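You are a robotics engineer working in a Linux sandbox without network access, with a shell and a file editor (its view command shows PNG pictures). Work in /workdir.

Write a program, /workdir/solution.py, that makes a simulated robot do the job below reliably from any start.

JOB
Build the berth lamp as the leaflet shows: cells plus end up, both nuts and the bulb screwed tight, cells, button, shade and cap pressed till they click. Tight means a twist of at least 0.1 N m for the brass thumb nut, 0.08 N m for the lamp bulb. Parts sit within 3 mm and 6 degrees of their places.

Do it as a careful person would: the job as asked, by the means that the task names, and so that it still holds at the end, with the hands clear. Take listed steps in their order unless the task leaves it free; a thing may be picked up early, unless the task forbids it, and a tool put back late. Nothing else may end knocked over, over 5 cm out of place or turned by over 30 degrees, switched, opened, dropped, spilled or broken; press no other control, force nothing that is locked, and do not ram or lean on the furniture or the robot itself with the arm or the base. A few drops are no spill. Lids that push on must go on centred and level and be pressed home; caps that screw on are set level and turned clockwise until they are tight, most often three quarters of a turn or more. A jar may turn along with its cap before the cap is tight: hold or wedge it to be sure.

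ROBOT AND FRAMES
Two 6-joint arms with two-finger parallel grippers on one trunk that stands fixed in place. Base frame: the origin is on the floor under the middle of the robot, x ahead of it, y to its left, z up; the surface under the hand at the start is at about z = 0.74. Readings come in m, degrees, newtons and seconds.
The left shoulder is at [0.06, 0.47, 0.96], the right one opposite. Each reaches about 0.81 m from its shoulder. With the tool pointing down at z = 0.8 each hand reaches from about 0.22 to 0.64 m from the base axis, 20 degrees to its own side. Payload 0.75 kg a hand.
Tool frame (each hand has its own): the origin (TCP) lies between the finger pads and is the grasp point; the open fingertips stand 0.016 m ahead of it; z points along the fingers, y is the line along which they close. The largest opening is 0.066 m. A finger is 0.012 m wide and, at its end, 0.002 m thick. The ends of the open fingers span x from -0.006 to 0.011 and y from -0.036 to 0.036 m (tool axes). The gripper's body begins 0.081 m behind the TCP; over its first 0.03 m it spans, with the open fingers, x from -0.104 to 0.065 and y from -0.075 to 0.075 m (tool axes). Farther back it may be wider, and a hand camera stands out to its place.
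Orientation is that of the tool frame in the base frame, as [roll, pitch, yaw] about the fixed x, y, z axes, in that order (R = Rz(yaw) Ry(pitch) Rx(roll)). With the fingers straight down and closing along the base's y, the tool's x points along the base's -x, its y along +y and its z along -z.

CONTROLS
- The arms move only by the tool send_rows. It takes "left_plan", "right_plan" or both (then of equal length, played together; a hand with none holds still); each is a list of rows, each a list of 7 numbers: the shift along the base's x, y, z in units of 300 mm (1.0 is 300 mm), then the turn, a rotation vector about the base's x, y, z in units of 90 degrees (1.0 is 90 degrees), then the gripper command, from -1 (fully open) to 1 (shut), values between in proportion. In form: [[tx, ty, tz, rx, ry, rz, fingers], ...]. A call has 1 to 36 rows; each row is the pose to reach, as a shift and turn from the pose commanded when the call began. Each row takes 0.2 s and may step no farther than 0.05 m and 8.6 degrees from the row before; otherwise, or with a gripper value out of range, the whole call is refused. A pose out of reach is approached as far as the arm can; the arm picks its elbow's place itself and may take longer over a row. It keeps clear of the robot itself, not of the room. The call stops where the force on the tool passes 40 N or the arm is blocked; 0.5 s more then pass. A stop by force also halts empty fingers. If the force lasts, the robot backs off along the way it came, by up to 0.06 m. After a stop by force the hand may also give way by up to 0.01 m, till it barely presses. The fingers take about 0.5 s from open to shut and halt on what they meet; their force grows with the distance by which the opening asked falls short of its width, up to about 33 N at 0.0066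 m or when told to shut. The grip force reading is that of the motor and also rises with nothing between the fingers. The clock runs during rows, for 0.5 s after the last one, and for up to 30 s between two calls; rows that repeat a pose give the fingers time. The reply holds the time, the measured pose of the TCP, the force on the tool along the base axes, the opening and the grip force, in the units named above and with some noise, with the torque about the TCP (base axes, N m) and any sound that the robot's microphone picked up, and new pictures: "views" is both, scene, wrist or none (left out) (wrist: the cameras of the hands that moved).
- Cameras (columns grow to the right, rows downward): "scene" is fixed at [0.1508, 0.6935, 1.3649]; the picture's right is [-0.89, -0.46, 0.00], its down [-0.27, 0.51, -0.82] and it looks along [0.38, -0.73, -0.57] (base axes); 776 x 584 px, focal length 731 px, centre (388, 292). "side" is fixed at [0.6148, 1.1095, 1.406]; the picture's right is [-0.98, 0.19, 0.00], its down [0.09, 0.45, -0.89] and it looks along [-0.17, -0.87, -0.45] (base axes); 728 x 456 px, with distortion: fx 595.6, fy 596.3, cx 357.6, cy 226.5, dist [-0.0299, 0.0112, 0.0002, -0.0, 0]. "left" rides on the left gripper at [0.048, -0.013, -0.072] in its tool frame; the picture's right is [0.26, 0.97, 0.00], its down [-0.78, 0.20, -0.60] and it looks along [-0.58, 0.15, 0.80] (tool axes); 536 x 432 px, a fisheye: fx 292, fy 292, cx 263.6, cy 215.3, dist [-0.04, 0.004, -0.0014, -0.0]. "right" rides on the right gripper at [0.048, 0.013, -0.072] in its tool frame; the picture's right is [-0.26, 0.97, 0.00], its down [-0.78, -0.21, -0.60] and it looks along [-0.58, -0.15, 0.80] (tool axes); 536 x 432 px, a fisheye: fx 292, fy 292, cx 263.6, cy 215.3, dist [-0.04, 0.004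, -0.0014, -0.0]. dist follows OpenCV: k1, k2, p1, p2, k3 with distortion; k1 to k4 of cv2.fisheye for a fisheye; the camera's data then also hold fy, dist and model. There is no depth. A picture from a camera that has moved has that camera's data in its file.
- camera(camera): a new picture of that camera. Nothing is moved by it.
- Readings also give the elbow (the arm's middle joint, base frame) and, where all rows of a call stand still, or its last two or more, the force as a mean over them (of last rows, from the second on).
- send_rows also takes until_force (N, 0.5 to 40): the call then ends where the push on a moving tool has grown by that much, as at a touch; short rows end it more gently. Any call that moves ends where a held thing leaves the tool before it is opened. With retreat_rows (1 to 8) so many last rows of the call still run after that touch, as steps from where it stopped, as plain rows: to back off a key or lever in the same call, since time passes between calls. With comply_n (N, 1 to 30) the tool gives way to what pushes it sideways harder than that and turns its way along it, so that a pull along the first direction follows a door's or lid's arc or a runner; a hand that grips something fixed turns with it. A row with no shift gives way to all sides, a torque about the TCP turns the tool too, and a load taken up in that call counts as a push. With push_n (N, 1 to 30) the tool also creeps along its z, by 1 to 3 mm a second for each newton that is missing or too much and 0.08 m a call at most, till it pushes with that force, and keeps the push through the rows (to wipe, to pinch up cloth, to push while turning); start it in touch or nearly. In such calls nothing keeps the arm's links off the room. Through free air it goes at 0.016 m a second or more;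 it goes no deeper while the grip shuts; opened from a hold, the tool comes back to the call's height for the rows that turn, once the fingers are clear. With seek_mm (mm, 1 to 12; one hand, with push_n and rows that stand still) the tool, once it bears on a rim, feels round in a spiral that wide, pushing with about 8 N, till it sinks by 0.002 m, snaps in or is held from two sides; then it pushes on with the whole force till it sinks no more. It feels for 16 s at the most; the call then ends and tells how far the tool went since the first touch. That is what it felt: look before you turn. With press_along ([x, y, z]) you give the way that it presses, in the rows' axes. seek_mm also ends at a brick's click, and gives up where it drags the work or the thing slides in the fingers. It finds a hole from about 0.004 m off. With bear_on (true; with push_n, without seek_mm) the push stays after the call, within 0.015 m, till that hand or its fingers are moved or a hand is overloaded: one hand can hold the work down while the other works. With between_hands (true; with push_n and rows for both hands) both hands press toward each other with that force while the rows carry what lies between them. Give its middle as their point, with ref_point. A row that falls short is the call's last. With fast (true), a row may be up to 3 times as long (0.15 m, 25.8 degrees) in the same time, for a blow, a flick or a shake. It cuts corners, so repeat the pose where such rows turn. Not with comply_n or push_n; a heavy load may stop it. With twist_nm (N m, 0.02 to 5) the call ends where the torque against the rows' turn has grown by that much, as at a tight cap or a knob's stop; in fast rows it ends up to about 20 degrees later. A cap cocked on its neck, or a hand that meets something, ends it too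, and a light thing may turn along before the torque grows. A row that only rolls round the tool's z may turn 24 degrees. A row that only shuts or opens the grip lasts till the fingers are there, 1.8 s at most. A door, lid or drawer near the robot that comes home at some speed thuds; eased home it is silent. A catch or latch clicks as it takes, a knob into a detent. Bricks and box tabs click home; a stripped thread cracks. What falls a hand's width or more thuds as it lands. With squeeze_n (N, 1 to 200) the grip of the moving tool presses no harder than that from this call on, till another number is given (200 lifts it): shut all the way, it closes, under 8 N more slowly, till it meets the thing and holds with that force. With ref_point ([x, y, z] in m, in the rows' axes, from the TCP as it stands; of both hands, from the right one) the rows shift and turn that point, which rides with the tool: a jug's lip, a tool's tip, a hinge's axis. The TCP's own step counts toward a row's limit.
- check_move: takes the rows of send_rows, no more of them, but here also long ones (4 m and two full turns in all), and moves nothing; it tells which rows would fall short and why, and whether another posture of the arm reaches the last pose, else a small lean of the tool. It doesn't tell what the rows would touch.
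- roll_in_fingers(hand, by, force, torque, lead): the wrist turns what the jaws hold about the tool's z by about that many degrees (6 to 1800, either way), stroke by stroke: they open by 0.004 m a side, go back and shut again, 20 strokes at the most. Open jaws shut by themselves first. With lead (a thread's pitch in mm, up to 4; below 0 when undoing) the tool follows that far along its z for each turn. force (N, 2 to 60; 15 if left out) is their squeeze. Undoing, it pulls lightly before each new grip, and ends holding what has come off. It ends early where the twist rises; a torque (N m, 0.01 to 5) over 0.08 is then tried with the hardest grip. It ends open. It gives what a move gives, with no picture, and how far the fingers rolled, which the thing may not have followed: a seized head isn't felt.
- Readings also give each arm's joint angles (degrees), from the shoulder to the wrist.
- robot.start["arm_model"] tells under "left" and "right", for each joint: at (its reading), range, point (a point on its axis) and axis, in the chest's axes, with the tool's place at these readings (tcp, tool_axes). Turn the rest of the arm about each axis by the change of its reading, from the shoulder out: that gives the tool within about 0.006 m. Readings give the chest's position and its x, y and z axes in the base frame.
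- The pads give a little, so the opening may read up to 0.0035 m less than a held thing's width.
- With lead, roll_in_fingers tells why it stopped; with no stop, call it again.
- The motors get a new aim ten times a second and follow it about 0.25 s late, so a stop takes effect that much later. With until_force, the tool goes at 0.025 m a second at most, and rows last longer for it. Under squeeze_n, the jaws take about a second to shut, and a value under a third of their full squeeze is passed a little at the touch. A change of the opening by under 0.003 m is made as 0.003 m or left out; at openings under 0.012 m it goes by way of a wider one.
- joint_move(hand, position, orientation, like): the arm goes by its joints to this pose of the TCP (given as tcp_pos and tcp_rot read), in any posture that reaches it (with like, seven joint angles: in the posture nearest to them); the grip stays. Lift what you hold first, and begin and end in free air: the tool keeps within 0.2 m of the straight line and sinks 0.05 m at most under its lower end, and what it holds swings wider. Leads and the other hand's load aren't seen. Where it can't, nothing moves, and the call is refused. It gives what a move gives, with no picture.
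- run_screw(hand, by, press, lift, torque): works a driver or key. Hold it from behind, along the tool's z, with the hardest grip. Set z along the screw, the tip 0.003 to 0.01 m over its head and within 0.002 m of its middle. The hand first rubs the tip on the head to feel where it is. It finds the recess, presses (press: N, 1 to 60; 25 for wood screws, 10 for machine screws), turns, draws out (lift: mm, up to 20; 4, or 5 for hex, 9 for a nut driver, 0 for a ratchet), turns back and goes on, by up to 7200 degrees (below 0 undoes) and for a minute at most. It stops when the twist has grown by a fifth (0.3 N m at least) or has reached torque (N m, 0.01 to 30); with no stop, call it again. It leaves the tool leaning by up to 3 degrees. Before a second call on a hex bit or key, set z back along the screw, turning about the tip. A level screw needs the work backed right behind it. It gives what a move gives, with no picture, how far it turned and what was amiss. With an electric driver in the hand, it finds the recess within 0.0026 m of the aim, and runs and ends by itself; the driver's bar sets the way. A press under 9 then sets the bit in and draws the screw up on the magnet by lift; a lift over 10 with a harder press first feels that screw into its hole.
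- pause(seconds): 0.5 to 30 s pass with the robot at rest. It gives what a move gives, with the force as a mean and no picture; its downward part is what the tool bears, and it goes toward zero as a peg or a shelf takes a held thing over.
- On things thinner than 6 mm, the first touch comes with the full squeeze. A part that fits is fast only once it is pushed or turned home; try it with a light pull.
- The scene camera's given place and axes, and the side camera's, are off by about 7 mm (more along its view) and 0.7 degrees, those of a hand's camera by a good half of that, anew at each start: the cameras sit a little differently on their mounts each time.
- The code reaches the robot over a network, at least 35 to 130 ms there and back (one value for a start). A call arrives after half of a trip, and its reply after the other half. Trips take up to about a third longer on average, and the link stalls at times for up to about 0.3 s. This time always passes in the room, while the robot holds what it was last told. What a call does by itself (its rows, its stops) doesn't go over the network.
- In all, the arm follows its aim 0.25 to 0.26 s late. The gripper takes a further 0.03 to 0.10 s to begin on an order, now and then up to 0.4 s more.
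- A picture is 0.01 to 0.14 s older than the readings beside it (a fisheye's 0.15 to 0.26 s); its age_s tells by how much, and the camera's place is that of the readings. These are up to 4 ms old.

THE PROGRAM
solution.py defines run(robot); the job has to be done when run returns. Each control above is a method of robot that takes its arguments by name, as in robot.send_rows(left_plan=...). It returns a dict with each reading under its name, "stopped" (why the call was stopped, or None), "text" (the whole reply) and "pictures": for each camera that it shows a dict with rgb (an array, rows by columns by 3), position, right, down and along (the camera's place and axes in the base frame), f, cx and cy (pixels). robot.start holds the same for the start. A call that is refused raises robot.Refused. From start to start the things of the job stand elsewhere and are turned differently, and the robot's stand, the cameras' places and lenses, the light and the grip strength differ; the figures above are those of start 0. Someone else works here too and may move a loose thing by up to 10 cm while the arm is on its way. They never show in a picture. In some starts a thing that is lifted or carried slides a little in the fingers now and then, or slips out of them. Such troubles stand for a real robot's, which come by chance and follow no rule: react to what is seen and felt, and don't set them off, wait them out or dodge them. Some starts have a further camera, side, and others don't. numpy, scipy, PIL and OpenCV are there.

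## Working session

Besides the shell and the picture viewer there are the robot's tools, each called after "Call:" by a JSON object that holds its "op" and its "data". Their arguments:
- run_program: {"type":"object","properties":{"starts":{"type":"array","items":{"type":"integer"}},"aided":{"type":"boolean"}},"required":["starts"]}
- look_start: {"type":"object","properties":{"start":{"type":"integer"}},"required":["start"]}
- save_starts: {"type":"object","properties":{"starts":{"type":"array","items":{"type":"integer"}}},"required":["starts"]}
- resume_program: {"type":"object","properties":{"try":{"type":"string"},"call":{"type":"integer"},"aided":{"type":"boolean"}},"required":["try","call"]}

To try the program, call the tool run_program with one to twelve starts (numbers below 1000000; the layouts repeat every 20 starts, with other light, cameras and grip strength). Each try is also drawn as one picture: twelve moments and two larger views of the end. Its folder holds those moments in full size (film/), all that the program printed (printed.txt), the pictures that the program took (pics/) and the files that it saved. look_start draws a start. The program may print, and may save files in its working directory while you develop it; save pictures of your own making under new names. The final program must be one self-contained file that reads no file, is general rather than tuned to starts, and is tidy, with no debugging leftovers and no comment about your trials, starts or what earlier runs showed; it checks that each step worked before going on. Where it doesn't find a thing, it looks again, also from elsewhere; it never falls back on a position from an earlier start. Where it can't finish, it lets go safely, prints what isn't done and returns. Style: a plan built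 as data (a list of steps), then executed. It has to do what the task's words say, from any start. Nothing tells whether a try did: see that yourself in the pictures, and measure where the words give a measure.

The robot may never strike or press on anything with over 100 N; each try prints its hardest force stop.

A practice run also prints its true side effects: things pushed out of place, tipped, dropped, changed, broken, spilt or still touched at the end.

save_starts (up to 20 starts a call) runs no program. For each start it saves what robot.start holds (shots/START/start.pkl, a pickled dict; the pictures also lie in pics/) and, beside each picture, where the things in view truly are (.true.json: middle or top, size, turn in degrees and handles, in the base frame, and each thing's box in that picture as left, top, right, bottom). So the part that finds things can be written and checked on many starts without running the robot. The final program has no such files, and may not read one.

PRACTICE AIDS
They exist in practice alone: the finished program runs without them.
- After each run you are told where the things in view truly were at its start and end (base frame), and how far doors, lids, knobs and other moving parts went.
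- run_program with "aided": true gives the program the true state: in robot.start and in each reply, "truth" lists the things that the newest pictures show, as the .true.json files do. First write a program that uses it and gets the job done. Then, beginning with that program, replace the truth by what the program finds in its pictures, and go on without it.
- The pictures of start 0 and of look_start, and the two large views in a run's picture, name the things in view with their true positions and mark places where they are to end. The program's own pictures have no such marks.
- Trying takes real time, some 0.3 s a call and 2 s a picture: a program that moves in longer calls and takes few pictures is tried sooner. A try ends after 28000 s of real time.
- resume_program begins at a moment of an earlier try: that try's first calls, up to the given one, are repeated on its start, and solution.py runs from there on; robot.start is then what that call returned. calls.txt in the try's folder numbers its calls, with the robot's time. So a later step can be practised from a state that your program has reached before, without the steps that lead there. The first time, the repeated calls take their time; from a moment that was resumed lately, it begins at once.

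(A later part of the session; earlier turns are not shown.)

Call:
{"op": "run_program", "data": {"starts": [2,24,25,8,11,23], "aided": true}}

```text
start 2: the program ran to its end; ended at 119 s after 60 calls; force stops 0; side effects: none; picture: runs/010_start2/film.png
truly, at the start (base frame, m): contact plate middle [0.593, 0.19, 0.76], turned -78.0 degrees; green cell middle [0.48, 0.397, 0.747], turned -57.0 degrees; green cell middle [0.41, 0.185, 0.747], turned 3.0 degrees; green cell middle [0.396, 0.139, 0.747], turned -52.0 degrees; brass thumb nut middle [0.474, 0.296, 0.761], turned -70.0 degrees; brass thumb nut middle [0.571, 0.314, 0.761], turned -29.0 degrees; lamp bulb middle [0.545, -0.315, 0.752], turned -8.0 degrees; dimmer button middle [0.39, -0.205, 0.748], turned -180.0 degrees; lamp shade middle [0.598, -0.12, 0.815], turned -90.0 degrees; shade cap middle [0.434, -0.113, 0.762], turned 62.0 degrees; lamp foot middle [0.533, 0.03, 0.789], turned -90.0 degrees; lamp parts board middle [0.553, 0.03, 0.753], turned -90.0 degrees
truly, at the end (base frame, m): contact plate middle [0.593, 0.19, 0.76], turned -78.0 degrees; green cell middle [0.48, 0.397, 0.747], turned -57.0 degrees; green cell middle [0.41, 0.185, 0.747], turned 3.0 degrees; green cell middle [0.396, 0.139, 0.747], turned -52.0 degrees; brass thumb nut middle [0.474, 0.296, 0.761], turned -70.0 degrees; brass thumb nut middle [0.529, 0.235, 0.761], turned -29.0 degrees; lamp bulb middle [0.545, -0.315, 0.752], turned -8.0 degrees; dimmer button middle [0.39, -0.205, 0.748], turned -180.0 degrees; lamp shade middle [0.598, -0.12, 0.815], turned -90.0 degrees; shade cap middle [0.434, -0.113, 0.762], turned 62.0 degrees; lamp foot middle [0.533, 0.03, 0.789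], turned -90.0 degrees; lamp parts board middle [0.553, 0.03, 0.753], turned -90.0 degrees
[39 69s] left mount [ 0.13  0.09  0.18 -0.06 -0.12 -0.02] offsets [-0.    0.2  -0.05 -0.36  1.   -0.64] lead [0.16 1.16 0.44 0.2  0.24 0.2 ]
[60 119s] right mount [ 0.06  0.08  0.28 -0.   -0.19 -0.01] offsets [ 0.34  0.01 -0.44 -1.67  0.78 -2.42] lead [0.11 1.14 0.38 0.19 0.27 0.2 ]

start 24: the program ran to its end; ended at 121 s after 60 calls; force stops 0; side effects: none; picture: runs/010_start24/film.png
truly, at the start (base frame, m): contact plate middle [0.593, 0.19, 0.76], turned -78.0 degrees; green cell middle [0.462, 0.257, 0.759], turned 63.0 degrees; green cell middle [0.5, 0.18, 0.759], turned 5.0 degrees; green cell middle [0.511, 0.125, 0.759], turned 61.0 degrees; brass thumb nut middle [0.525, 0.346, 0.752], turned 84.0 degrees; brass thumb nut middle [0.589, 0.377, 0.749], turned -96.0 degrees; lamp bulb middle [0.404, -0.206, 0.752], turned 72.0 degrees; dimmer button middle [0.433, -0.288, 0.748], turned 130.0 degrees; lamp shade middle [0.599, -0.161, 0.815], turned 165.0 degrees; shade cap middle [0.396, -0.091, 0.75], turned -9.0 degrees; lamp foot middle [0.533, 0.03, 0.789], turned -90.0 degrees; lamp parts board middle [0.553, 0.03, 0.753], turned -90.0 degrees
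truly, at the end (base frame, m): contact plate middle [0.593, 0.19, 0.76], turned -78.0 degrees; green cell middle [0.462, 0.257, 0.759], turned 63.0 degrees; green cell middle [0.5, 0.18, 0.759], turned 5.0 degrees; green cell middle [0.511, 0.125, 0.759], turned 61.0 degrees; brass thumb nut middle [0.525, 0.346, 0.752], turned 84.0 degrees; brass thumb nut middle [0.589, 0.377, 0.749], turned -96.0 degrees; lamp bulb middle [0.404, -0.206, 0.752], turned 72.0 degrees; dimmer button middle [0.422, -0.348, 0.748], turned 129.0 degrees; lamp shade middle [0.599, -0.161, 0.815], turned 165.0 degrees; shade cap middle [0.396, -0.091, 0.75], turned -9.0 degrees; lamp foot middle [0.533, 0.03, 0.789], turned -90.0 degrees; lamp parts board middle [0.553, 0.03, 0.753], turned -90.0 degrees
[39 70s] left mount [ 0.13  0.03  0.38 -0.04 -0.25 -0.  ] offsets [ 0.35  0.06 -0.33 -1.37 -0.17 -0.27] lead [0.16 1.13 0.3  0.17 0.1  0.23]
[60 121s] right mount [ 0.15  0.29  0.22  0.04 -0.2   0.02] offsets [-0.44  0.06 -0.4   1.59  1.75 -1.52] lead [0.14 1.02 0.35 0.2  0.25 0.2 ]

start 25: the program ran to its end; ended at 129 s after 61 calls; force stops 0; side effects: none; picture: runs/010_start25/film.png
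truly, at the start (base frame, m): contact plate middle [0.593, 0.19, 0.76], turned -78.0 degrees; green cell middle [0.503, 0.271, 0.759], turned -66.0 degrees; green cell middle [0.473, 0.19, 0.78], turned -90.0 degrees; green cell middle [0.382, 0.077, 0.747], turned -105.0 degrees; brass thumb nut middle [0.456, 0.345, 0.752], turned 110.0 degrees; brass thumb nut middle [0.66, 0.328, 0.761], turned -45.0 degrees; lamp bulb middle [0.618, -0.347, 0.753], turned -55.0 degrees; dimmer button middle [0.391, -0.08, 0.748], turned -28.0 degrees; lamp shade middle [0.58, -0.149, 0.815], turned -104.0 degrees; shade cap middle [0.457, -0.24, 0.762], turned -34.0 degrees; lamp foot middle [0.533, 0.03, 0.789], turned -90.0 degrees; lamp parts board middle [0.553, 0.03, 0.753], turned -90.0 degrees
truly, at the end (base frame, m): contact plate middle [0.593, 0.19, 0.76], turned -78.0 degrees; green cell middle [0.503, 0.271, 0.759], turned -66.0 degrees; green cell middle [0.473, 0.19, 0.78], turned -90.0 degrees; green cell middle [0.382, 0.077, 0.747], turned -105.0 degrees; brass thumb nut middle [0.456, 0.345, 0.752], turned 110.0 degrees; brass thumb nut middle [0.66, 0.328, 0.761], turned -45.0 degrees; lamp bulb middle [0.618, -0.347, 0.753], turned -55.0 degrees; dimmer button middle [0.391, -0.08, 0.748], turned -28.0 degrees; lamp shade middle [0.58, -0.149, 0.815], turned -104.0 degrees; shade cap middle [0.457, -0.24, 0.762], turned -34.0 degrees; lamp foot middle [0.533, 0.03, 0.789], turned -90.0 degrees; lamp parts board middle [0.553, 0.03, 0.753], turned -90.0 degrees
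[39 72s] left mount [-0.06  0.12  0.05  0.01 -0.03  0.03] offsets [ 0.14 -0.   -0.28 -0.53  0.2  -4.61] lead [0.15 1.15 0.33 0.23 0.21 0.34]
[61 129s] right mount [ 0.18  0.32  0.22  0.09 -0.17  0.09] offsets [ 0.06 -0.15  0.26 -1.29  0.95  7.03] lead [0.15 0.97 0.29 0.12 0.2  0.25]

start 8: the program ran to its end; ended at 120 s after 60 calls; force stops 0; side effects: none; picture: runs/010_start8/film.png
truly, at the start (base frame, m): contact plate middle [0.593, 0.14, 0.76], turned -78.0 degrees; green cell middle [0.492, 0.303, 0.747], turned -96.0 degrees; green cell middle [0.405, 0.114, 0.753], turned 143.0 degrees; green cell middle [0.383, 0.008, 0.747], turned -137.0 degrees; brass thumb nut middle [0.411, 0.282, 0.752], turned 156.0 degrees; brass thumb nut middle [0.563, 0.244, 0.761], turned -97.0 degrees; lamp bulb middle [0.4, -0.14, 0.752], turned -161.0 degrees; dimmer button middle [0.504, -0.354, 0.748], turned 77.0 degrees; lamp shade middle [0.604, -0.192, 0.815], turned 8.0 degrees; shade cap middle [0.433, -0.194, 0.762], turned 87.0 degrees; lamp foot middle [0.533, -0.02, 0.789], turned -90.0 degrees; lamp parts board middle [0.553, -0.02, 0.753], turned -90.0 degrees
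truly, at the end (base frame, m): contact plate middle [0.593, 0.14, 0.76], turned -78.0 degrees; green cell middle [0.492, 0.303, 0.747], turned -96.0 degrees; green cell middle [0.405, 0.114, 0.753], turned 143.0 degrees; green cell middle [0.383, 0.008, 0.747], turned -137.0 degrees; brass thumb nut middle [0.411, 0.282, 0.752], turned 156.0 degrees; brass thumb nut middle [0.563, 0.244, 0.761], turned -97.0 degrees; lamp bulb middle [0.4, -0.14, 0.752], turned -161.0 degrees; dimmer button middle [0.504, -0.354, 0.748], turned 77.0 degrees; lamp shade middle [0.604, -0.192, 0.815], turned 8.0 degrees; shade cap middle [0.433, -0.194, 0.762], turned 87.0 degrees; lamp foot middle [0.533, -0.02, 0.789], turned -90.0 degrees; red t-shirt middle [0.676, 0.437, 0.784], its own corners (two of the hem, then the upper outer ends) [[0.77, 0.446, 0.743], [0.666, 0.418, 0.742], [0.757, 0.566, 0.752], [0.745, 0.378, 0.741]], the middle of its top edge [0.566, 0.47, 0.745], 12% lying open
[39 72s] left mount [-0.11 -0.23  0.07 -0.13 -0.04 -0.1 ] offsets [ 0.44  0.25 -0.27 -1.77 -0.63 -1.86] lead [0.13 1.29 0.46 0.11 0.26 0.16]
[60 120s] right mount [ 0.1   0.02  0.37  0.03 -0.25 -0.01] offsets [-0.04  0.18  0.04 -0.13  1.24 -1.4 ] lead [0.1  1.08 0.28 0.12 0.19 0.17]

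start 11: the program ran to its end; ended at 128 s after 60 calls; force stops 0; side effects: none; picture: runs/010_start11/film.png
truly, at the start (base frame, m): contact plate middle [0.593, 0.19, 0.76], turned -78.0 degrees; green cell middle [0.47, 0.323, 0.759], turned -83.0 degrees; green cell middle [0.473, 0.19, 0.78], turned -90.0 degrees; green cell middle [0.367, 0.135, 0.747], turned 137.0 degrees; brass thumb nut middle [0.41, 0.285, 0.749], turned -85.0 degrees; brass thumb nut middle [0.695, 0.302, 0.752], turned 8.0 degrees; lamp bulb middle [0.547, -0.234, 0.765], turned -111.0 degrees; dimmer button middle [0.406, -0.255, 0.75], turned 108.0 degrees; lamp shade middle [0.566, -0.119, 0.815], turned 89.0 degrees; shade cap middle [0.443, -0.311, 0.75], turned 17.0 degrees; lamp foot middle [0.533, 0.03, 0.789], turned -90.0 degrees; lamp parts board middle [0.553, 0.03, 0.753], turned -90.0 degrees; lamp leaflet middle [0.805, 0.008, 0.873], turned -87.0 degrees
truly, at the end (base frame, m): contact plate middle [0.593, 0.19, 0.76], turned -78.0 degrees; green cell middle [0.47, 0.323, 0.759], turned -83.0 degrees; green cell middle [0.478, 0.193, 0.782], turned -99.0 degrees; green cell middle [0.367, 0.135, 0.747], turned 137.0 degrees; brass thumb nut middle [0.41, 0.285, 0.749], turned -85.0 degrees; brass thumb nut middle [0.695, 0.302, 0.752], turned 8.0 degrees; lamp bulb middle [0.547, -0.234, 0.765], turned -111.0 degrees; dimmer button middle [0.406, -0.255, 0.75], turned 108.0 degrees; lamp shade middle [0.566, -0.119, 0.815], turned 89.0 degrees; shade cap middle [0.443, -0.311, 0.75], turned 17.0 degrees; lamp foot middle [0.533, 0.03, 0.789], turned -90.0 degrees; lamp parts board middle [0.553, 0.03, 0.753], turned -90.0 degrees
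[39 73s] left mount [ 0.08 -0.04  0.32 -0.1  -0.23 -0.06] offsets [-0.93  0.04  0.56  4.3  -0.05  0.17] lead [0.2  1.27 0.54 0.05 0.26 0.05]
[60 128s] right mount [ 0.12  0.22  0.29  0.01 -0.23 -0.  ] offsets [ 0.28  0.14 -0.19 -1.21  0.16 -2.72] lead [0.12 1.08 0.3  0.2  0.22 0.16]

start 23: the program ran to its end; ended at 124 s after 60 calls; force stops 0; side effects: none; picture: runs/010_start23/film.png
truly, at the start (base frame, m): contact plate middle [0.593, 0.14, 0.76], turned -78.0 degrees; green cell middle [0.489, 0.31, 0.747], turned 8.0 degrees; green cell middle [0.473, 0.14, 0.78], turned -90.0 degrees; green cell middle [0.4, 0.017, 0.747], turned -92.0 degrees; brass thumb nut middle [0.439, 0.267, 0.761], turned -37.0 degrees; brass thumb nut middle [0.617, 0.255, 0.761], turned 55.0 degrees; lamp bulb middle [0.574, -0.299, 0.764], turned -58.0 degrees; dimmer button middle [0.52, -0.374, 0.748], turned 57.0 degrees; lamp shade middle [0.635, -0.186, 0.815], turned 179.0 degrees; shade cap middle [0.465, -0.332, 0.759], turned 96.0 degrees; lamp foot middle [0.533, -0.02, 0.789], turned -90.0 degrees; lamp parts board middle [0.553, -0.02, 0.753], turned -90.0 degrees
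truly, at the end (base frame, m): contact plate middle [0.593, 0.14, 0.76], turned -78.0 degrees; green cell middle [0.489, 0.31, 0.747], turned 8.0 degrees; green cell middle [0.473, 0.14, 0.78], turned -90.0 degrees; green cell middle [0.4, 0.017, 0.747], turned -92.0 degrees; brass thumb nut middle [0.507, 0.236, 0.761], turned 9.0 degrees; brass thumb nut middle [0.618, 0.256, 0.761], turned 10.0 degrees; lamp bulb middle [0.573, -0.3, 0.765], turned -130.0 degrees; dimmer button middle [0.52, -0.374, 0.748], turned 57.0 degrees; lamp shade middle [0.635, -0.186, 0.815], turned 179.0 degrees; shade cap middle [0.465, -0.332, 0.759], turned 96.0 degrees; lamp foot middle [0.533, -0.02, 0.789], turned -90.0 degrees
[39 75s] left mount [ 0.17  0.12  0.41 -0.   -0.3   0.03] offsets [ 0.14 -0.07  0.27 -0.62 -0.12 -0.56] lead [0.22 1.24 0.48 0.09 0.25 0.2 ]
[60 124s] right mount [-0.06  0.24  0.16  0.02 -0.1   0.01] offsets [-0.49  0.22 -0.09  2.12  0.92 -1.03] lead [0.26 1.14 0.52 0.16 0.26 0.19]
```

```bash
cd /workdir; ls; wc -l src/* tools/*; ls runs | tail -20
```

```text
exp
out
pics
runs
shots
solution.py
src
start0
tools
   329 src/a_geom.py
   101 src/b_models.py
    21 src/b_models0.py
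   273 src/c_view.py
    40 src/c_view0.py
   281 src/d_arm.py
   244 src/e_bench.py
   177 src/f_plan.py
    77 src/k0.py
    28 src/palette.py
   109 src/z_dev.py
    19 tools/an1.py
    13 tools/an10.py
    20 tools/an11.py
    14 tools/an12.py
     5 tools/an13.py
    11 tools/an14.py
    16 tools/an2.py
    19 tools/an3.py
    45 tools/an4.py
    49 tools/an5.py
    26 tools/an6.py
    39 tools/an7.py
    30 tools/an8.py
    13 tools/an9.py
     6 tools/build.sh
    56 tools/bundle.py
    11 tools/crop.py
    23 tools/dev.py
    81 tools/fake.py
    14 tools/fits.py
    23 tools/kin0.py
    32 tools/lib.py
    18 tools/mont.py
    12 tools/ortho.py
    22 tools/pal.py
    24 tools/pal1.py
    21 tools/pal2.py
     9 tools/t1.py
  2351 total
006_start3
007_start0
007_start1
008_start0
008_start1
008_start2
009_start11
009_start2
009_start23
009_start24
009_start25
009_start26
009_start33
009_start8
010_start11
010_start2
010_start23
010_start24
010_start25
010_start8
```

```bash
cd /workdir; cat src/a_geom.py src/b_models.py
```

```text
"""Builds the berth lamp with two arms, guided by pictures and by touch.

Every part has a solid model. Fitting the models' edges to the pictures tells where the
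parts are, and also where the hands truly are, which the motors report only roughly.
"""
import copy
import itertools

import cv2
import numpy as np
from scipy.linalg import block_diag
from scipy.spatial import ConvexHull
from scipy.spatial.transform import Rotation

MM = 0.001
DEG = np.pi / 180
EX, EY, EZ = np.eye(3)


# ---------------------------------------------------------------- poses

def unit(v):
    v = np.asarray(v, float)
    return v / (np.linalg.norm(v, axis=-1, keepdims=True) + 1e-12)


def norm(v):
    return float(np.linalg.norm(v))


def turn(vector):
    return cv2.Rodrigues(np.asarray(vector, float))[0]


def turn_vector(matrix):
    sine = (matrix - matrix.T)[[2, 0, 1], [1, 2, 0]] / 2
    cosine = (np.trace(matrix) - 1) / 2
    if cosine < -0.9:
        return Rotation.from_matrix(matrix).as_rotvec()
    return sine * (np.arctan2(norm(sine), cosine) / (norm(sine) + 1e-30))


def turn_onto(a, b):
    """The least turn that takes direction a to direction b."""
    a, b = unit(a), unit(b)
    axis = np.cross(a, b)
    if norm(axis) < 1e-9 and a @ b < 0:
        axis = 1e-9 * unit(np.cross(a, EX if abs(a[0]) < 0.9 else EY))
    return turn(axis / max(norm(axis), 1e-15) * np.arctan2(norm(axis), a @ b))


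def angle_between(a, b):
    return float(np.arccos(np.clip(unit(a) @ unit(b), -1, 1)))


def wrap(angle):
    return (angle + np.pi) % (2 * np.pi) - np.pi


def heading(angle):
    return np.array([np.cos(angle), np.sin(angle), 0.0])


def azimuth(v):
    return float(np.arctan2(v[1], v[0]))


def about(axis, angles):
    """Turns about a coordinate axis (0, 1 or 2) by each of these angles."""
    i, j = (axis + 1) % 3, (axis + 2) % 3
    R = np.zeros(np.shape(angles) + (3, 3))
    R[..., axis, axis] = 1
    R[..., i, i] = R[..., j, j] = np.cos(angles)
    R[..., j, i] = np.sin(angles)
    R[..., i, j] = -np.sin(angles)
    return R


def pose(position=(0, 0, 0), rotation=np.eye(3)):
    T = np.zeros(np.broadcast_shapes(np.shape(position)[:-1], rotation.shape[:-2]) + (4, 4))
    T[..., :3, :3], T[..., :3, 3], T[..., 3, 3] = rotation, position, 1
    return T


def inverse(T):
    return np.linalg.inv(T)


def apply(T, points):
    return np.asarray(points, float) @ T[:3, :3].T + T[:3, 3]


def shifted(T, by):
    return pose(T[..., :3, 3] + by, T[..., :3, :3])


def nudged(T, step):
    """T after a shift and a turn about its own origin, both in the parent's axes."""
    T = np.array(T)
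    T[..., :3, :3] = turn(step[3:]) @ T[..., :3, :3]
    T[..., :3, 3] += step[:3]
    return T


def difference(A, B):
    """The step that nudges B into A."""
    return np.r_[A[:3, 3] - B[:3, 3], turn_vector(A[:3, :3] @ B[:3, :3].T)]


def spread(shift, angle, axes=np.eye(3)):
    """A pose's covariance from its scatter in mm and degrees (one number, or one for each of the axes)."""
    root = block_diag(axes * shift * MM, axes * angle * DEG)
    return root @ root.T


# ---------------------------------------------------------------- solids

GREY, MAT, WOOD, BLUE, GREEN, WHITE, CREAM, BRASS, DARK, STEEL, ANY = range(11)


def slab_span(origin, direction, low, high):
    d = np.where(np.abs(direction) < 1e-12, 1e-12, direction)
    a, b = (low - origin) / d, (high - origin) / d
    return np.minimum(a, b), np.maximum(a, b)


class Solid:
    def moved(self, by):
        twin = copy.copy(self)
        twin.at, twin.centre, twin.bores = self.at + by, self.centre + by, [bore.moved(by) for bore in self.bores]
        return twin


class Lathe(Solid):
    """A convex solid of revolution about z; profile: (radius, z) in mm, from below."""

    def __init__(self, profile, colour, at=(0, 0), bores=(), creases=False):
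        self.profile = np.array(profile, float) * MM
        self.at = np.array([at[0], at[1], 0.0]) * MM
        self.colour, self.bores, self.creases = colour, bores, creases
        radii, heights = self.profile.T
        self.slopes = np.diff(radii) / np.diff(heights)
        self.centre = self.at + EZ * (heights[0] + heights[-1]) / 2
        self.reach = float(np.hypot(radii, heights - self.centre[2]).max())

    def span(self, origin, rays):
        """Where rays enter and leave the solid, and the normal where they enter."""
        o = origin - self.at
        near, far = np.full(len(rays), np.inf), np.full(len(rays), -np.inf)
        normal = np.zeros((len(rays), 3))
        flat, across = (rays[:, :2] ** 2).sum(1), rays[:, :2] @ o[:2]
        for (r0, z0), (_, z1), k in zip(self.profile, self.profile[1:], self.slopes):
            s0, s1 = slab_span(o[2], rays[:, 2], z0, z1)
            r, rate = r0 + k * (o[2] - z0), k * rays[:, 2]
            a, b, c = flat - rate ** 2, across - r * rate, o[:2] @ o[:2] - r * r
            a = np.where(np.abs(a) < 1e-12, 1e-12, a)
            root = b * b - a * c
            t0, t1 = (-b - np.sqrt(np.abs(root))) / a, (-b + np.sqrt(np.abs(root))) / a
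            t0 = np.where((a < 0) & (rate < 0), -np.inf, t0)
            t1 = np.where((a < 0) & (rate > 0), np.inf, t1)
            enter, leave = np.maximum(t0, s0), np.minimum(t1, s1)
            hit = (enter < leave) & (root > 0)
            first = hit & (enter < near)
            near[first], far[hit] = enter[first], np.maximum(far, leave)[hit]
            side = unit(np.c_[unit(o[:2] + rays[first, :2] * enter[first, None]), np.full(first.sum(), -k)])
            normal[first] = np.where((t0 > s0)[first, None], side, -np.sign(rays[first, 2:]) * EZ)
        return near, far, normal

    def distance(self, points):
        """How far points lie outside the solid, at the least."""
        r, z = np.hypot(*(points - self.at)[:, :2].T), points[:, 2] - self.at[2]
        sides = [(r - r0 - k * (z - z0)) / np.hypot(1, k) for (r0, z0), k in zip(self.profile, self.slopes)]
        return np.max([self.profile[0, 1] - z, z - self.profile[-1, 1], *sides], 0)

    def skin(self, spacing):
        radii, heights = self.profile.T
        levels = np.linspace(heights[0], heights[-1], int(np.ptp(heights) / spacing) + 2)
        return np.vstack([self.circle(np.interp(z, heights, radii), z, spacing)[0] for z in levels])

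    def circle(self, r, z, spacing):
        count = int(np.clip(2 * np.pi * r / spacing, 12, 90))
        angles = (np.arange(count) + 0.5) * 2 * np.pi / count
        out = np.c_[np.cos(angles), np.sin(angles), np.zeros(count)]
        return self.at + r * out + z * EZ, np.cross(EZ, out), out

    def edges(self, eye, spacing):
        """Points and tangents of the outline and of the sharp edges, as seen from eye."""
        found = []
        last = len(self.profile) - 1
        for i in range(last + 1):
            points, tangents, out = self.circle(*self.profile[i], spacing)
            below = -EZ if i == 0 else out - self.slopes[i - 1] * EZ
            above = EZ if i == last else out - self.slopes[i] * EZ
            lit = [((eye - points) * n).sum(1) > 0 for n in (below, above)]
            keep = (lit[0] | lit[1]) if self.creases or i in (0, last) else (lit[0] != lit[1])
            found.append((points, tangents, keep))
        o = eye - self.at
        for (r0, z0), (r1, z1), k in zip(self.profile, self.profile[1:], self.slopes):
            cosine = (r0 + k * (o[2] - z0)) / (np.hypot(o[0], o[1]) + 1e-9)
            for sign in (-1, 1):
                out = heading(azimuth(o) + sign * np.arccos(np.clip(cosine, -1, 1)))
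                found.append(line_points(self.at + r0 * out + z0 * EZ, self.at + r1 * out + z1 * EZ,
                                         spacing, abs(cosine) < 1))
        return found


def line_points(a, b, spacing, keep):
    count = int(np.clip(round(norm(b - a) / spacing), 1, 70))
    points = a + (b - a) * ((np.arange(count) + 0.5) / count)[:, None]
    return points, np.tile(unit(b - a), (count, 1)), np.full(count, keep)


class Hull(Solid):
    """A convex solid with flat faces; corners in mm."""

    def __init__(self, corners, colour, bores=()):
        self.corners = np.array(corners, float) * MM
        self.colour, self.bores, self.at = colour, bores, np.zeros(3)
        hull = ConvexHull(self.corners)
        self.planes = np.unique(hull.equations.round(7), axis=0)
        self.centre = (self.corners.min(0) + self.corners.max(0)) / 2
        self.reach = float(np.linalg.norm(self.corners - self.centre, axis=1).max())
        self.triangles, lines = self.corners[hull.simplices], {}
        for i, (face, others) in enumerate(zip(hull.simplices, hull.neighbors)):
            for k, j in enumerate(others):
                normals = hull.equations[[i, j], :3]
                if normals[0] @ normals[1] < 0.9995:
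                    lines[tuple(sorted(np.delete(face, k)))] = normals
        self.lines = sorted(lines.items())

    def span(self, origin, rays):
        rate = rays @ self.planes[:, :3].T
        rate[np.abs(rate) < 1e-12] = 1e-12
        t = -(self.planes[:, :3] @ (origin - self.at) + self.planes[:, 3]) / rate
        entries = np.where(rate < 0, t, -np.inf)
        near, far = entries.max(1), np.where(rate > 0, t, np.inf).min(1)
        return np.where(near < far, near, np.inf), far, self.planes[entries.argmax(1), :3]

    def distance(self, points):
        return ((points - self.at) @ self.planes[:, :3].T + self.planes[:, 3]).max(1)

    def skin(self, spacing):
        random, found = np.random.default_rng(0), [self.corners]
        found += [line_points(*self.corners[list(ends)], spacing, True)[0] for ends, _ in self.lines]
        for a, b, c in self.triangles:
            found.append(random.dirichlet([2, 2, 2], int(norm(np.cross(b - a, c - a)) / 2 / spacing ** 2)) @ [a, b, c])
        return np.vstack(found) + self.at

    def edges(self, eye, spacing):
        corners = self.corners + self.at
        return [line_points(corners[i], corners[j], spacing, (normals @ (eye - corners[i]) > 0).any())
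                for (i, j), normals in self.lines]


def rod(radius, low, high, colour, at=(0, 0), bores=()):
    return Lathe([(radius, low), (radius, high)], colour, at, bores)


def prism(outline, low, high, colour, bores=()):
    return Hull([(x, y, z) for x, y in outline for z in (low, high)], colour, bores)


def block(length, width, low, high, colour, at=(0, 0), bores=()):
    outline = [(at[0] + a * length / 2, at[1] + b * width / 2) for a in (-1, 1) for b in (-1, 1)]
    return prism(outline, low, high, colour, bores)


def solid_edges(solids, eye, spacing):
    """Points, tangents, a may-be-seen flag and the solid's id along all edges of these solids."""
    found = []
    for solid in solids:
        edges = solid.edges(eye, spacing)
        for bore in solid.bores:
            edges += [(*bore.circle(*end, spacing)[:2], True) for end in bore.profile[[0, -1]]]
        found += [(p, t, np.broadcast_to(keep, len(p)), np.full(len(p), id(solid))) for p, t, keep in edges]
    return [np.concatenate(column) for column in zip(*found)]


def cast(bodies, eye, rays):
    """What rays from eye meet first: range, colour, upward part of the normal, body's index, solid's id."""
    depth, colour, upward = np.full(len(rays), np.inf), np.full(len(rays), ANY), np.zeros(len(rays))
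    owner, which = np.full(len(rays), -1), np.zeros(len(rays), np.int64)
    for number, body in enumerate(bodies):
        origin, local = apply(inverse(body.pose), eye), rays @ body.pose[:3, :3]
        for solid in body.solids:
            towards = solid.centre - origin
            along = local @ towards
            index = np.flatnonzero((towards @ towards - along ** 2 < solid.reach ** 2) & (along > -solid.reach))
            if not len(index):
                continue
            near, far, normal = solid.span(origin, local[index])
            shade, up = np.full(len(index), solid.colour), normal @ body.pose[2, :3]
            for bore in solid.bores:
                enter, leave, _ = bore.span(origin, local[index])
                inside = np.isfinite(near) & (enter <= near + 1e-6) & (leave > near)
                near = np.where(inside, np.where(leave < far - 1e-6, leave, np.inf), near)
                shade[inside], up[inside] = bore.colour, 0
            first = (near > 0) & (near < depth[index])
            index = index[first]
            depth[index], colour[index], upward[index] = near[first], shade[first], up[first]
            owner[index], which[index] = number, id(solid)
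    return depth, colour, upward, owner, which


class Body:
    """Solids at a pose."""

    def __init__(self, solids, at):
        self.solids, self.pose = solids, at

    @property
    def place(self):
        return self.pose[:3, 3]

    def distance(self, points, limit):
        """How far points lie from the body, as far as that is under limit."""
        local, least = apply(inverse(self.pose), points), np.full(len(points), limit)
        for solid in self.solids:
            near = np.flatnonzero(((local - solid.centre) ** 2).sum(1) < (solid.reach + limit) ** 2)
            if len(near):
                distance = solid.distance(local[near])
                for bore in solid.bores:
                    distance = np.maximum(distance, bore.profile[0, 0] - np.hypot(*(local[near] - bore.at)[:, :2].T))
                least[near] = np.minimum(least[near], distance)
        return least


def skin(solids, spacing):
    return np.vstack([solid.skin(spacing) for solid in solids])


# ---------------------------------------------------------------- models (mm)

TABLE_Z, BOARD_Z = 0.740, 0.752
TABLE = [block(1000, 1600, -10, 0, MAT)]
RACK_HOLES = [(-80, 124), (-80, 160), (-80, 196)]
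RING = (-80, -125)
BOARD_SIZE = np.array([0.25, 0.6])
BOARD_MODEL = [block(250, 600, -12, -0.4, WOOD), block(238.8, 589, -1, 0, GREY),
         block(26, 100, 0, 14, WOOD, RACK_HOLES[1], [rod(7.6, 3, 14, WOOD, hole) for hole in RACK_HOLES]),
         rod(15, 0, 13.5, WOOD, RING, [rod(7.5, 1, 13.5, WOOD, RING)])]

WELLS = [(26, 0), (0, 0), (-26, 0)]
POSTS = [(0, 40), (0, -40)]
PIN = (-77, 0)
FOOT_MODEL = [Lathe([(59, 0), (61.8, 2.5), (61.8, 16.8), (60.8, 18)], BLUE),
        rod(60.8, 18, 23.2, BLUE, bores=[rod(56.7, 18.05, 23.2, BLUE)]), rod(56.71, 17, 18.06, BLUE),
        block(36.5, 35, 0, 15.8, BLUE, (-73.25, 0)), rod(2.1, 15.8, 28, STEEL, PIN),
        block(72, 20, 18, 26.2, DARK, bores=[rod(7.15, 18.2, 26.2, DARK, well) for well in WELLS]),
        *[rod(4.66, 18, 58.8, BRASS, post) for post in POSTS], *[rod(2.5, 58.8, 72, BRASS, post) for post in POSTS]]

PLATE_MODEL = [prism([(a * x, b * y) for x, y in ((12, 48), (38, 12)) for a in (-1, 1) for b in (-1, 1)], 0, 2.8, GREEN,
               [rod(3.1, 0, 2.8, DARK, post) for post in POSTS]),
         rod(10.45, 2.8, 16.9, WHITE, bores=[rod(7.1, 4, 16.9, DARK)])]
CELL_MODEL = [rod(6.95, 0, 37.6, GREEN), rod(6.95, 37.6, 48.4, WHITE), rod(2.7, 48.4, 50.2, STEEL)]
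NUT_MODEL = [rod(7, 0, 3.8, BRASS, bores=[rod(2.8, 0, 3.8, DARK)]),
       rod(8.9, 3.8, 24, BRASS)]
BULB_MODEL = [rod(6.6, 0, 15.2, STEEL), Lathe([(6.7, 15.2), (12.5, 21.3), (12.5, 44.4), (8.8, 51.3), (1, 55)], CREAM)]
BUTTON_MODEL = [Lathe([(9.9, 0), (9.9, 14.5), (8.5, 16)], DARK)]
SHADE_MODEL = [Lathe([(56, 0), (56, 81.5), (50.3, 95.6), (36.6, 105.7), (21, 110)], WHITE),
         rod(21, 110, 126, WHITE, bores=[rod(17.8, 111, 126, STEEL)])]
CAP_MODEL = [Lathe([(24.9, 0), (24.9, 15.2), (15, 19), (1, 21)], BLUE)]


def finger(sign):
    """A finger with its inner edge at y = 0: the wedge, and the knuckle that hides things from the camera."""
    wedge = [(-1.3, 0.08, 16.3), (8.8, 0.08, 16.3), (-1.3, 1.43, 16.3), (8.8, 1.43, 16.3),
             (15.4, 3.44, -18.7), (15.4, 18.3, -18.7), (-26.2, 6.9, -54.7), (-26.2, 16, -54.7)]
    side = [(15, -17), (22, -21), (29, -27), (33, -37), (31, -47), (27, -81), (-24, -81), (-24, -55)]
    knuckle = [(x, y, z) for x, z in side for y in (0.096 * (16 - max(z, -55)), 27)]
    return [Hull([(x, sign * y, z) for x, y, z in corners], colour)
            for corners, colour in ((wedge, DARK), (knuckle, ANY))]


FINGERS = {sign: finger(sign) for sign in (1, -1)}


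def fingers(gap):
    return [solid.moved(sign * gap / 2 * EY) for sign in FINGERS for solid in FINGERS[sign]]


PALM = [block(50, 150, -110, -81, ANY), block(70, 76, -215, -110, ANY),
        Hull([(x, y, z) for x, z in ((25, -95), (40, -72), (58, -72), (65, -85), (50, -110)) for y in (-26, 26)], ANY),
        Hull([(x, y, z) for x, z in ((-25, -110), (-62, -79), (-104, -95), (-96, -125), (-55, -135))
              for y in (-22, 22)], ANY)]

PLATFORM = [block(400, 1400, 0, 835, ANY)]
SURROUNDINGS = [Hull([(x, y, z) for x, z in ((160, -12), (335, 255), (400, -12)) for y in (-310, 310)], ANY),
                Hull([(x, y, z) for x, y0, z in ((5, 420, -12), (70, 385, -12), (230, 385, -12), (60, 440, 135),
                                                 (200, 440, 135)) for y in (y0, 600)], ANY),
                block(160, 200, -12, 70, ANY, (100, -510))]


class Kind:
    """A sort of part: its model, the material that gives it away, and the heights (mm) to grip it at.

    A round part looks the same when turned about its axis; one that tumbles may lie on its side or its top.
    """

    def __init__(self, name, solids, colour, width=0, heights=(), depths=(), is_round=True, tumbles=True):
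        self.name, self.solids, self.colour, self.width = name, solids, colour, width * MM
        self.heights, self.depths = np.array(heights) * MM, np.array(depths) * MM
        self.is_round, self.tumbles = is_round, tumbles
        self.skin = skin(solids, max(solid.reach for solid in solids) / 3)
        self.height = self.skin[:, 2].max()
        self.middle = EZ * (self.skin[:, 2].min() + self.height) / 2
        self.reach = np.linalg.norm(self.skin - self.middle, axis=1).max()

    def attitudes(self, count):
        """The ways in which it may rest, at count headings."""
        headings = about(2, np.arange(count) * 2 * np.pi / count)
        upright = [np.eye(3)] if self.is_round else list(headings)
        return upright + ([about(1, np.pi), *(headings @ about(1, np.pi / 2))] if self.tumbles else [])

    def resting(self, attitude, x, y, floor):
        """Its pose with its middle above x, y and its lowest point on a floor."""
        offset = attitude @ self.middle
        return pose([x - offset[0], y - offset[1], floor - (self.skin @ attitude[2]).min()], attitude)


BOARD = Kind('parts board', BOARD_MODEL, GREY, is_round=False, tumbles=False)
FOOT = Kind('lamp foot', FOOT_MODEL, BLUE, 21, is_round=False, tumbles=False)
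SHADE = Kind('lamp shade', SHADE_MODEL, WHITE, 42, [120], [5], tumbles=False)
PLATE = Kind('contact plate', PLATE_MODEL, GREEN, 20.9, [11], [5, 3], is_round=False, tumbles=False)
CAP = Kind('shade cap', CAP_MODEL, BLUE, 49.8, [9], [5, 3])
BULB = Kind('lamp bulb', BULB_MODEL, CREAM, 25, [34], [8, 5])
CELL = Kind('cell', CELL_MODEL, GREEN, 13.9, [40, 32, 25], [8, 4.5, 3])
NUT = Kind('thumb nut', NUT_MODEL, BRASS, 17.8, [15, 12], [6, 3.5])
BUTTON = Kind('button', BUTTON_MODEL, DARK, 19.8, [9], [5, 3])
STOCK = [FOOT, SHADE, PLATE, CAP, BULB, CELL, CELL, CELL, NUT, NUT, BUTTON]
```

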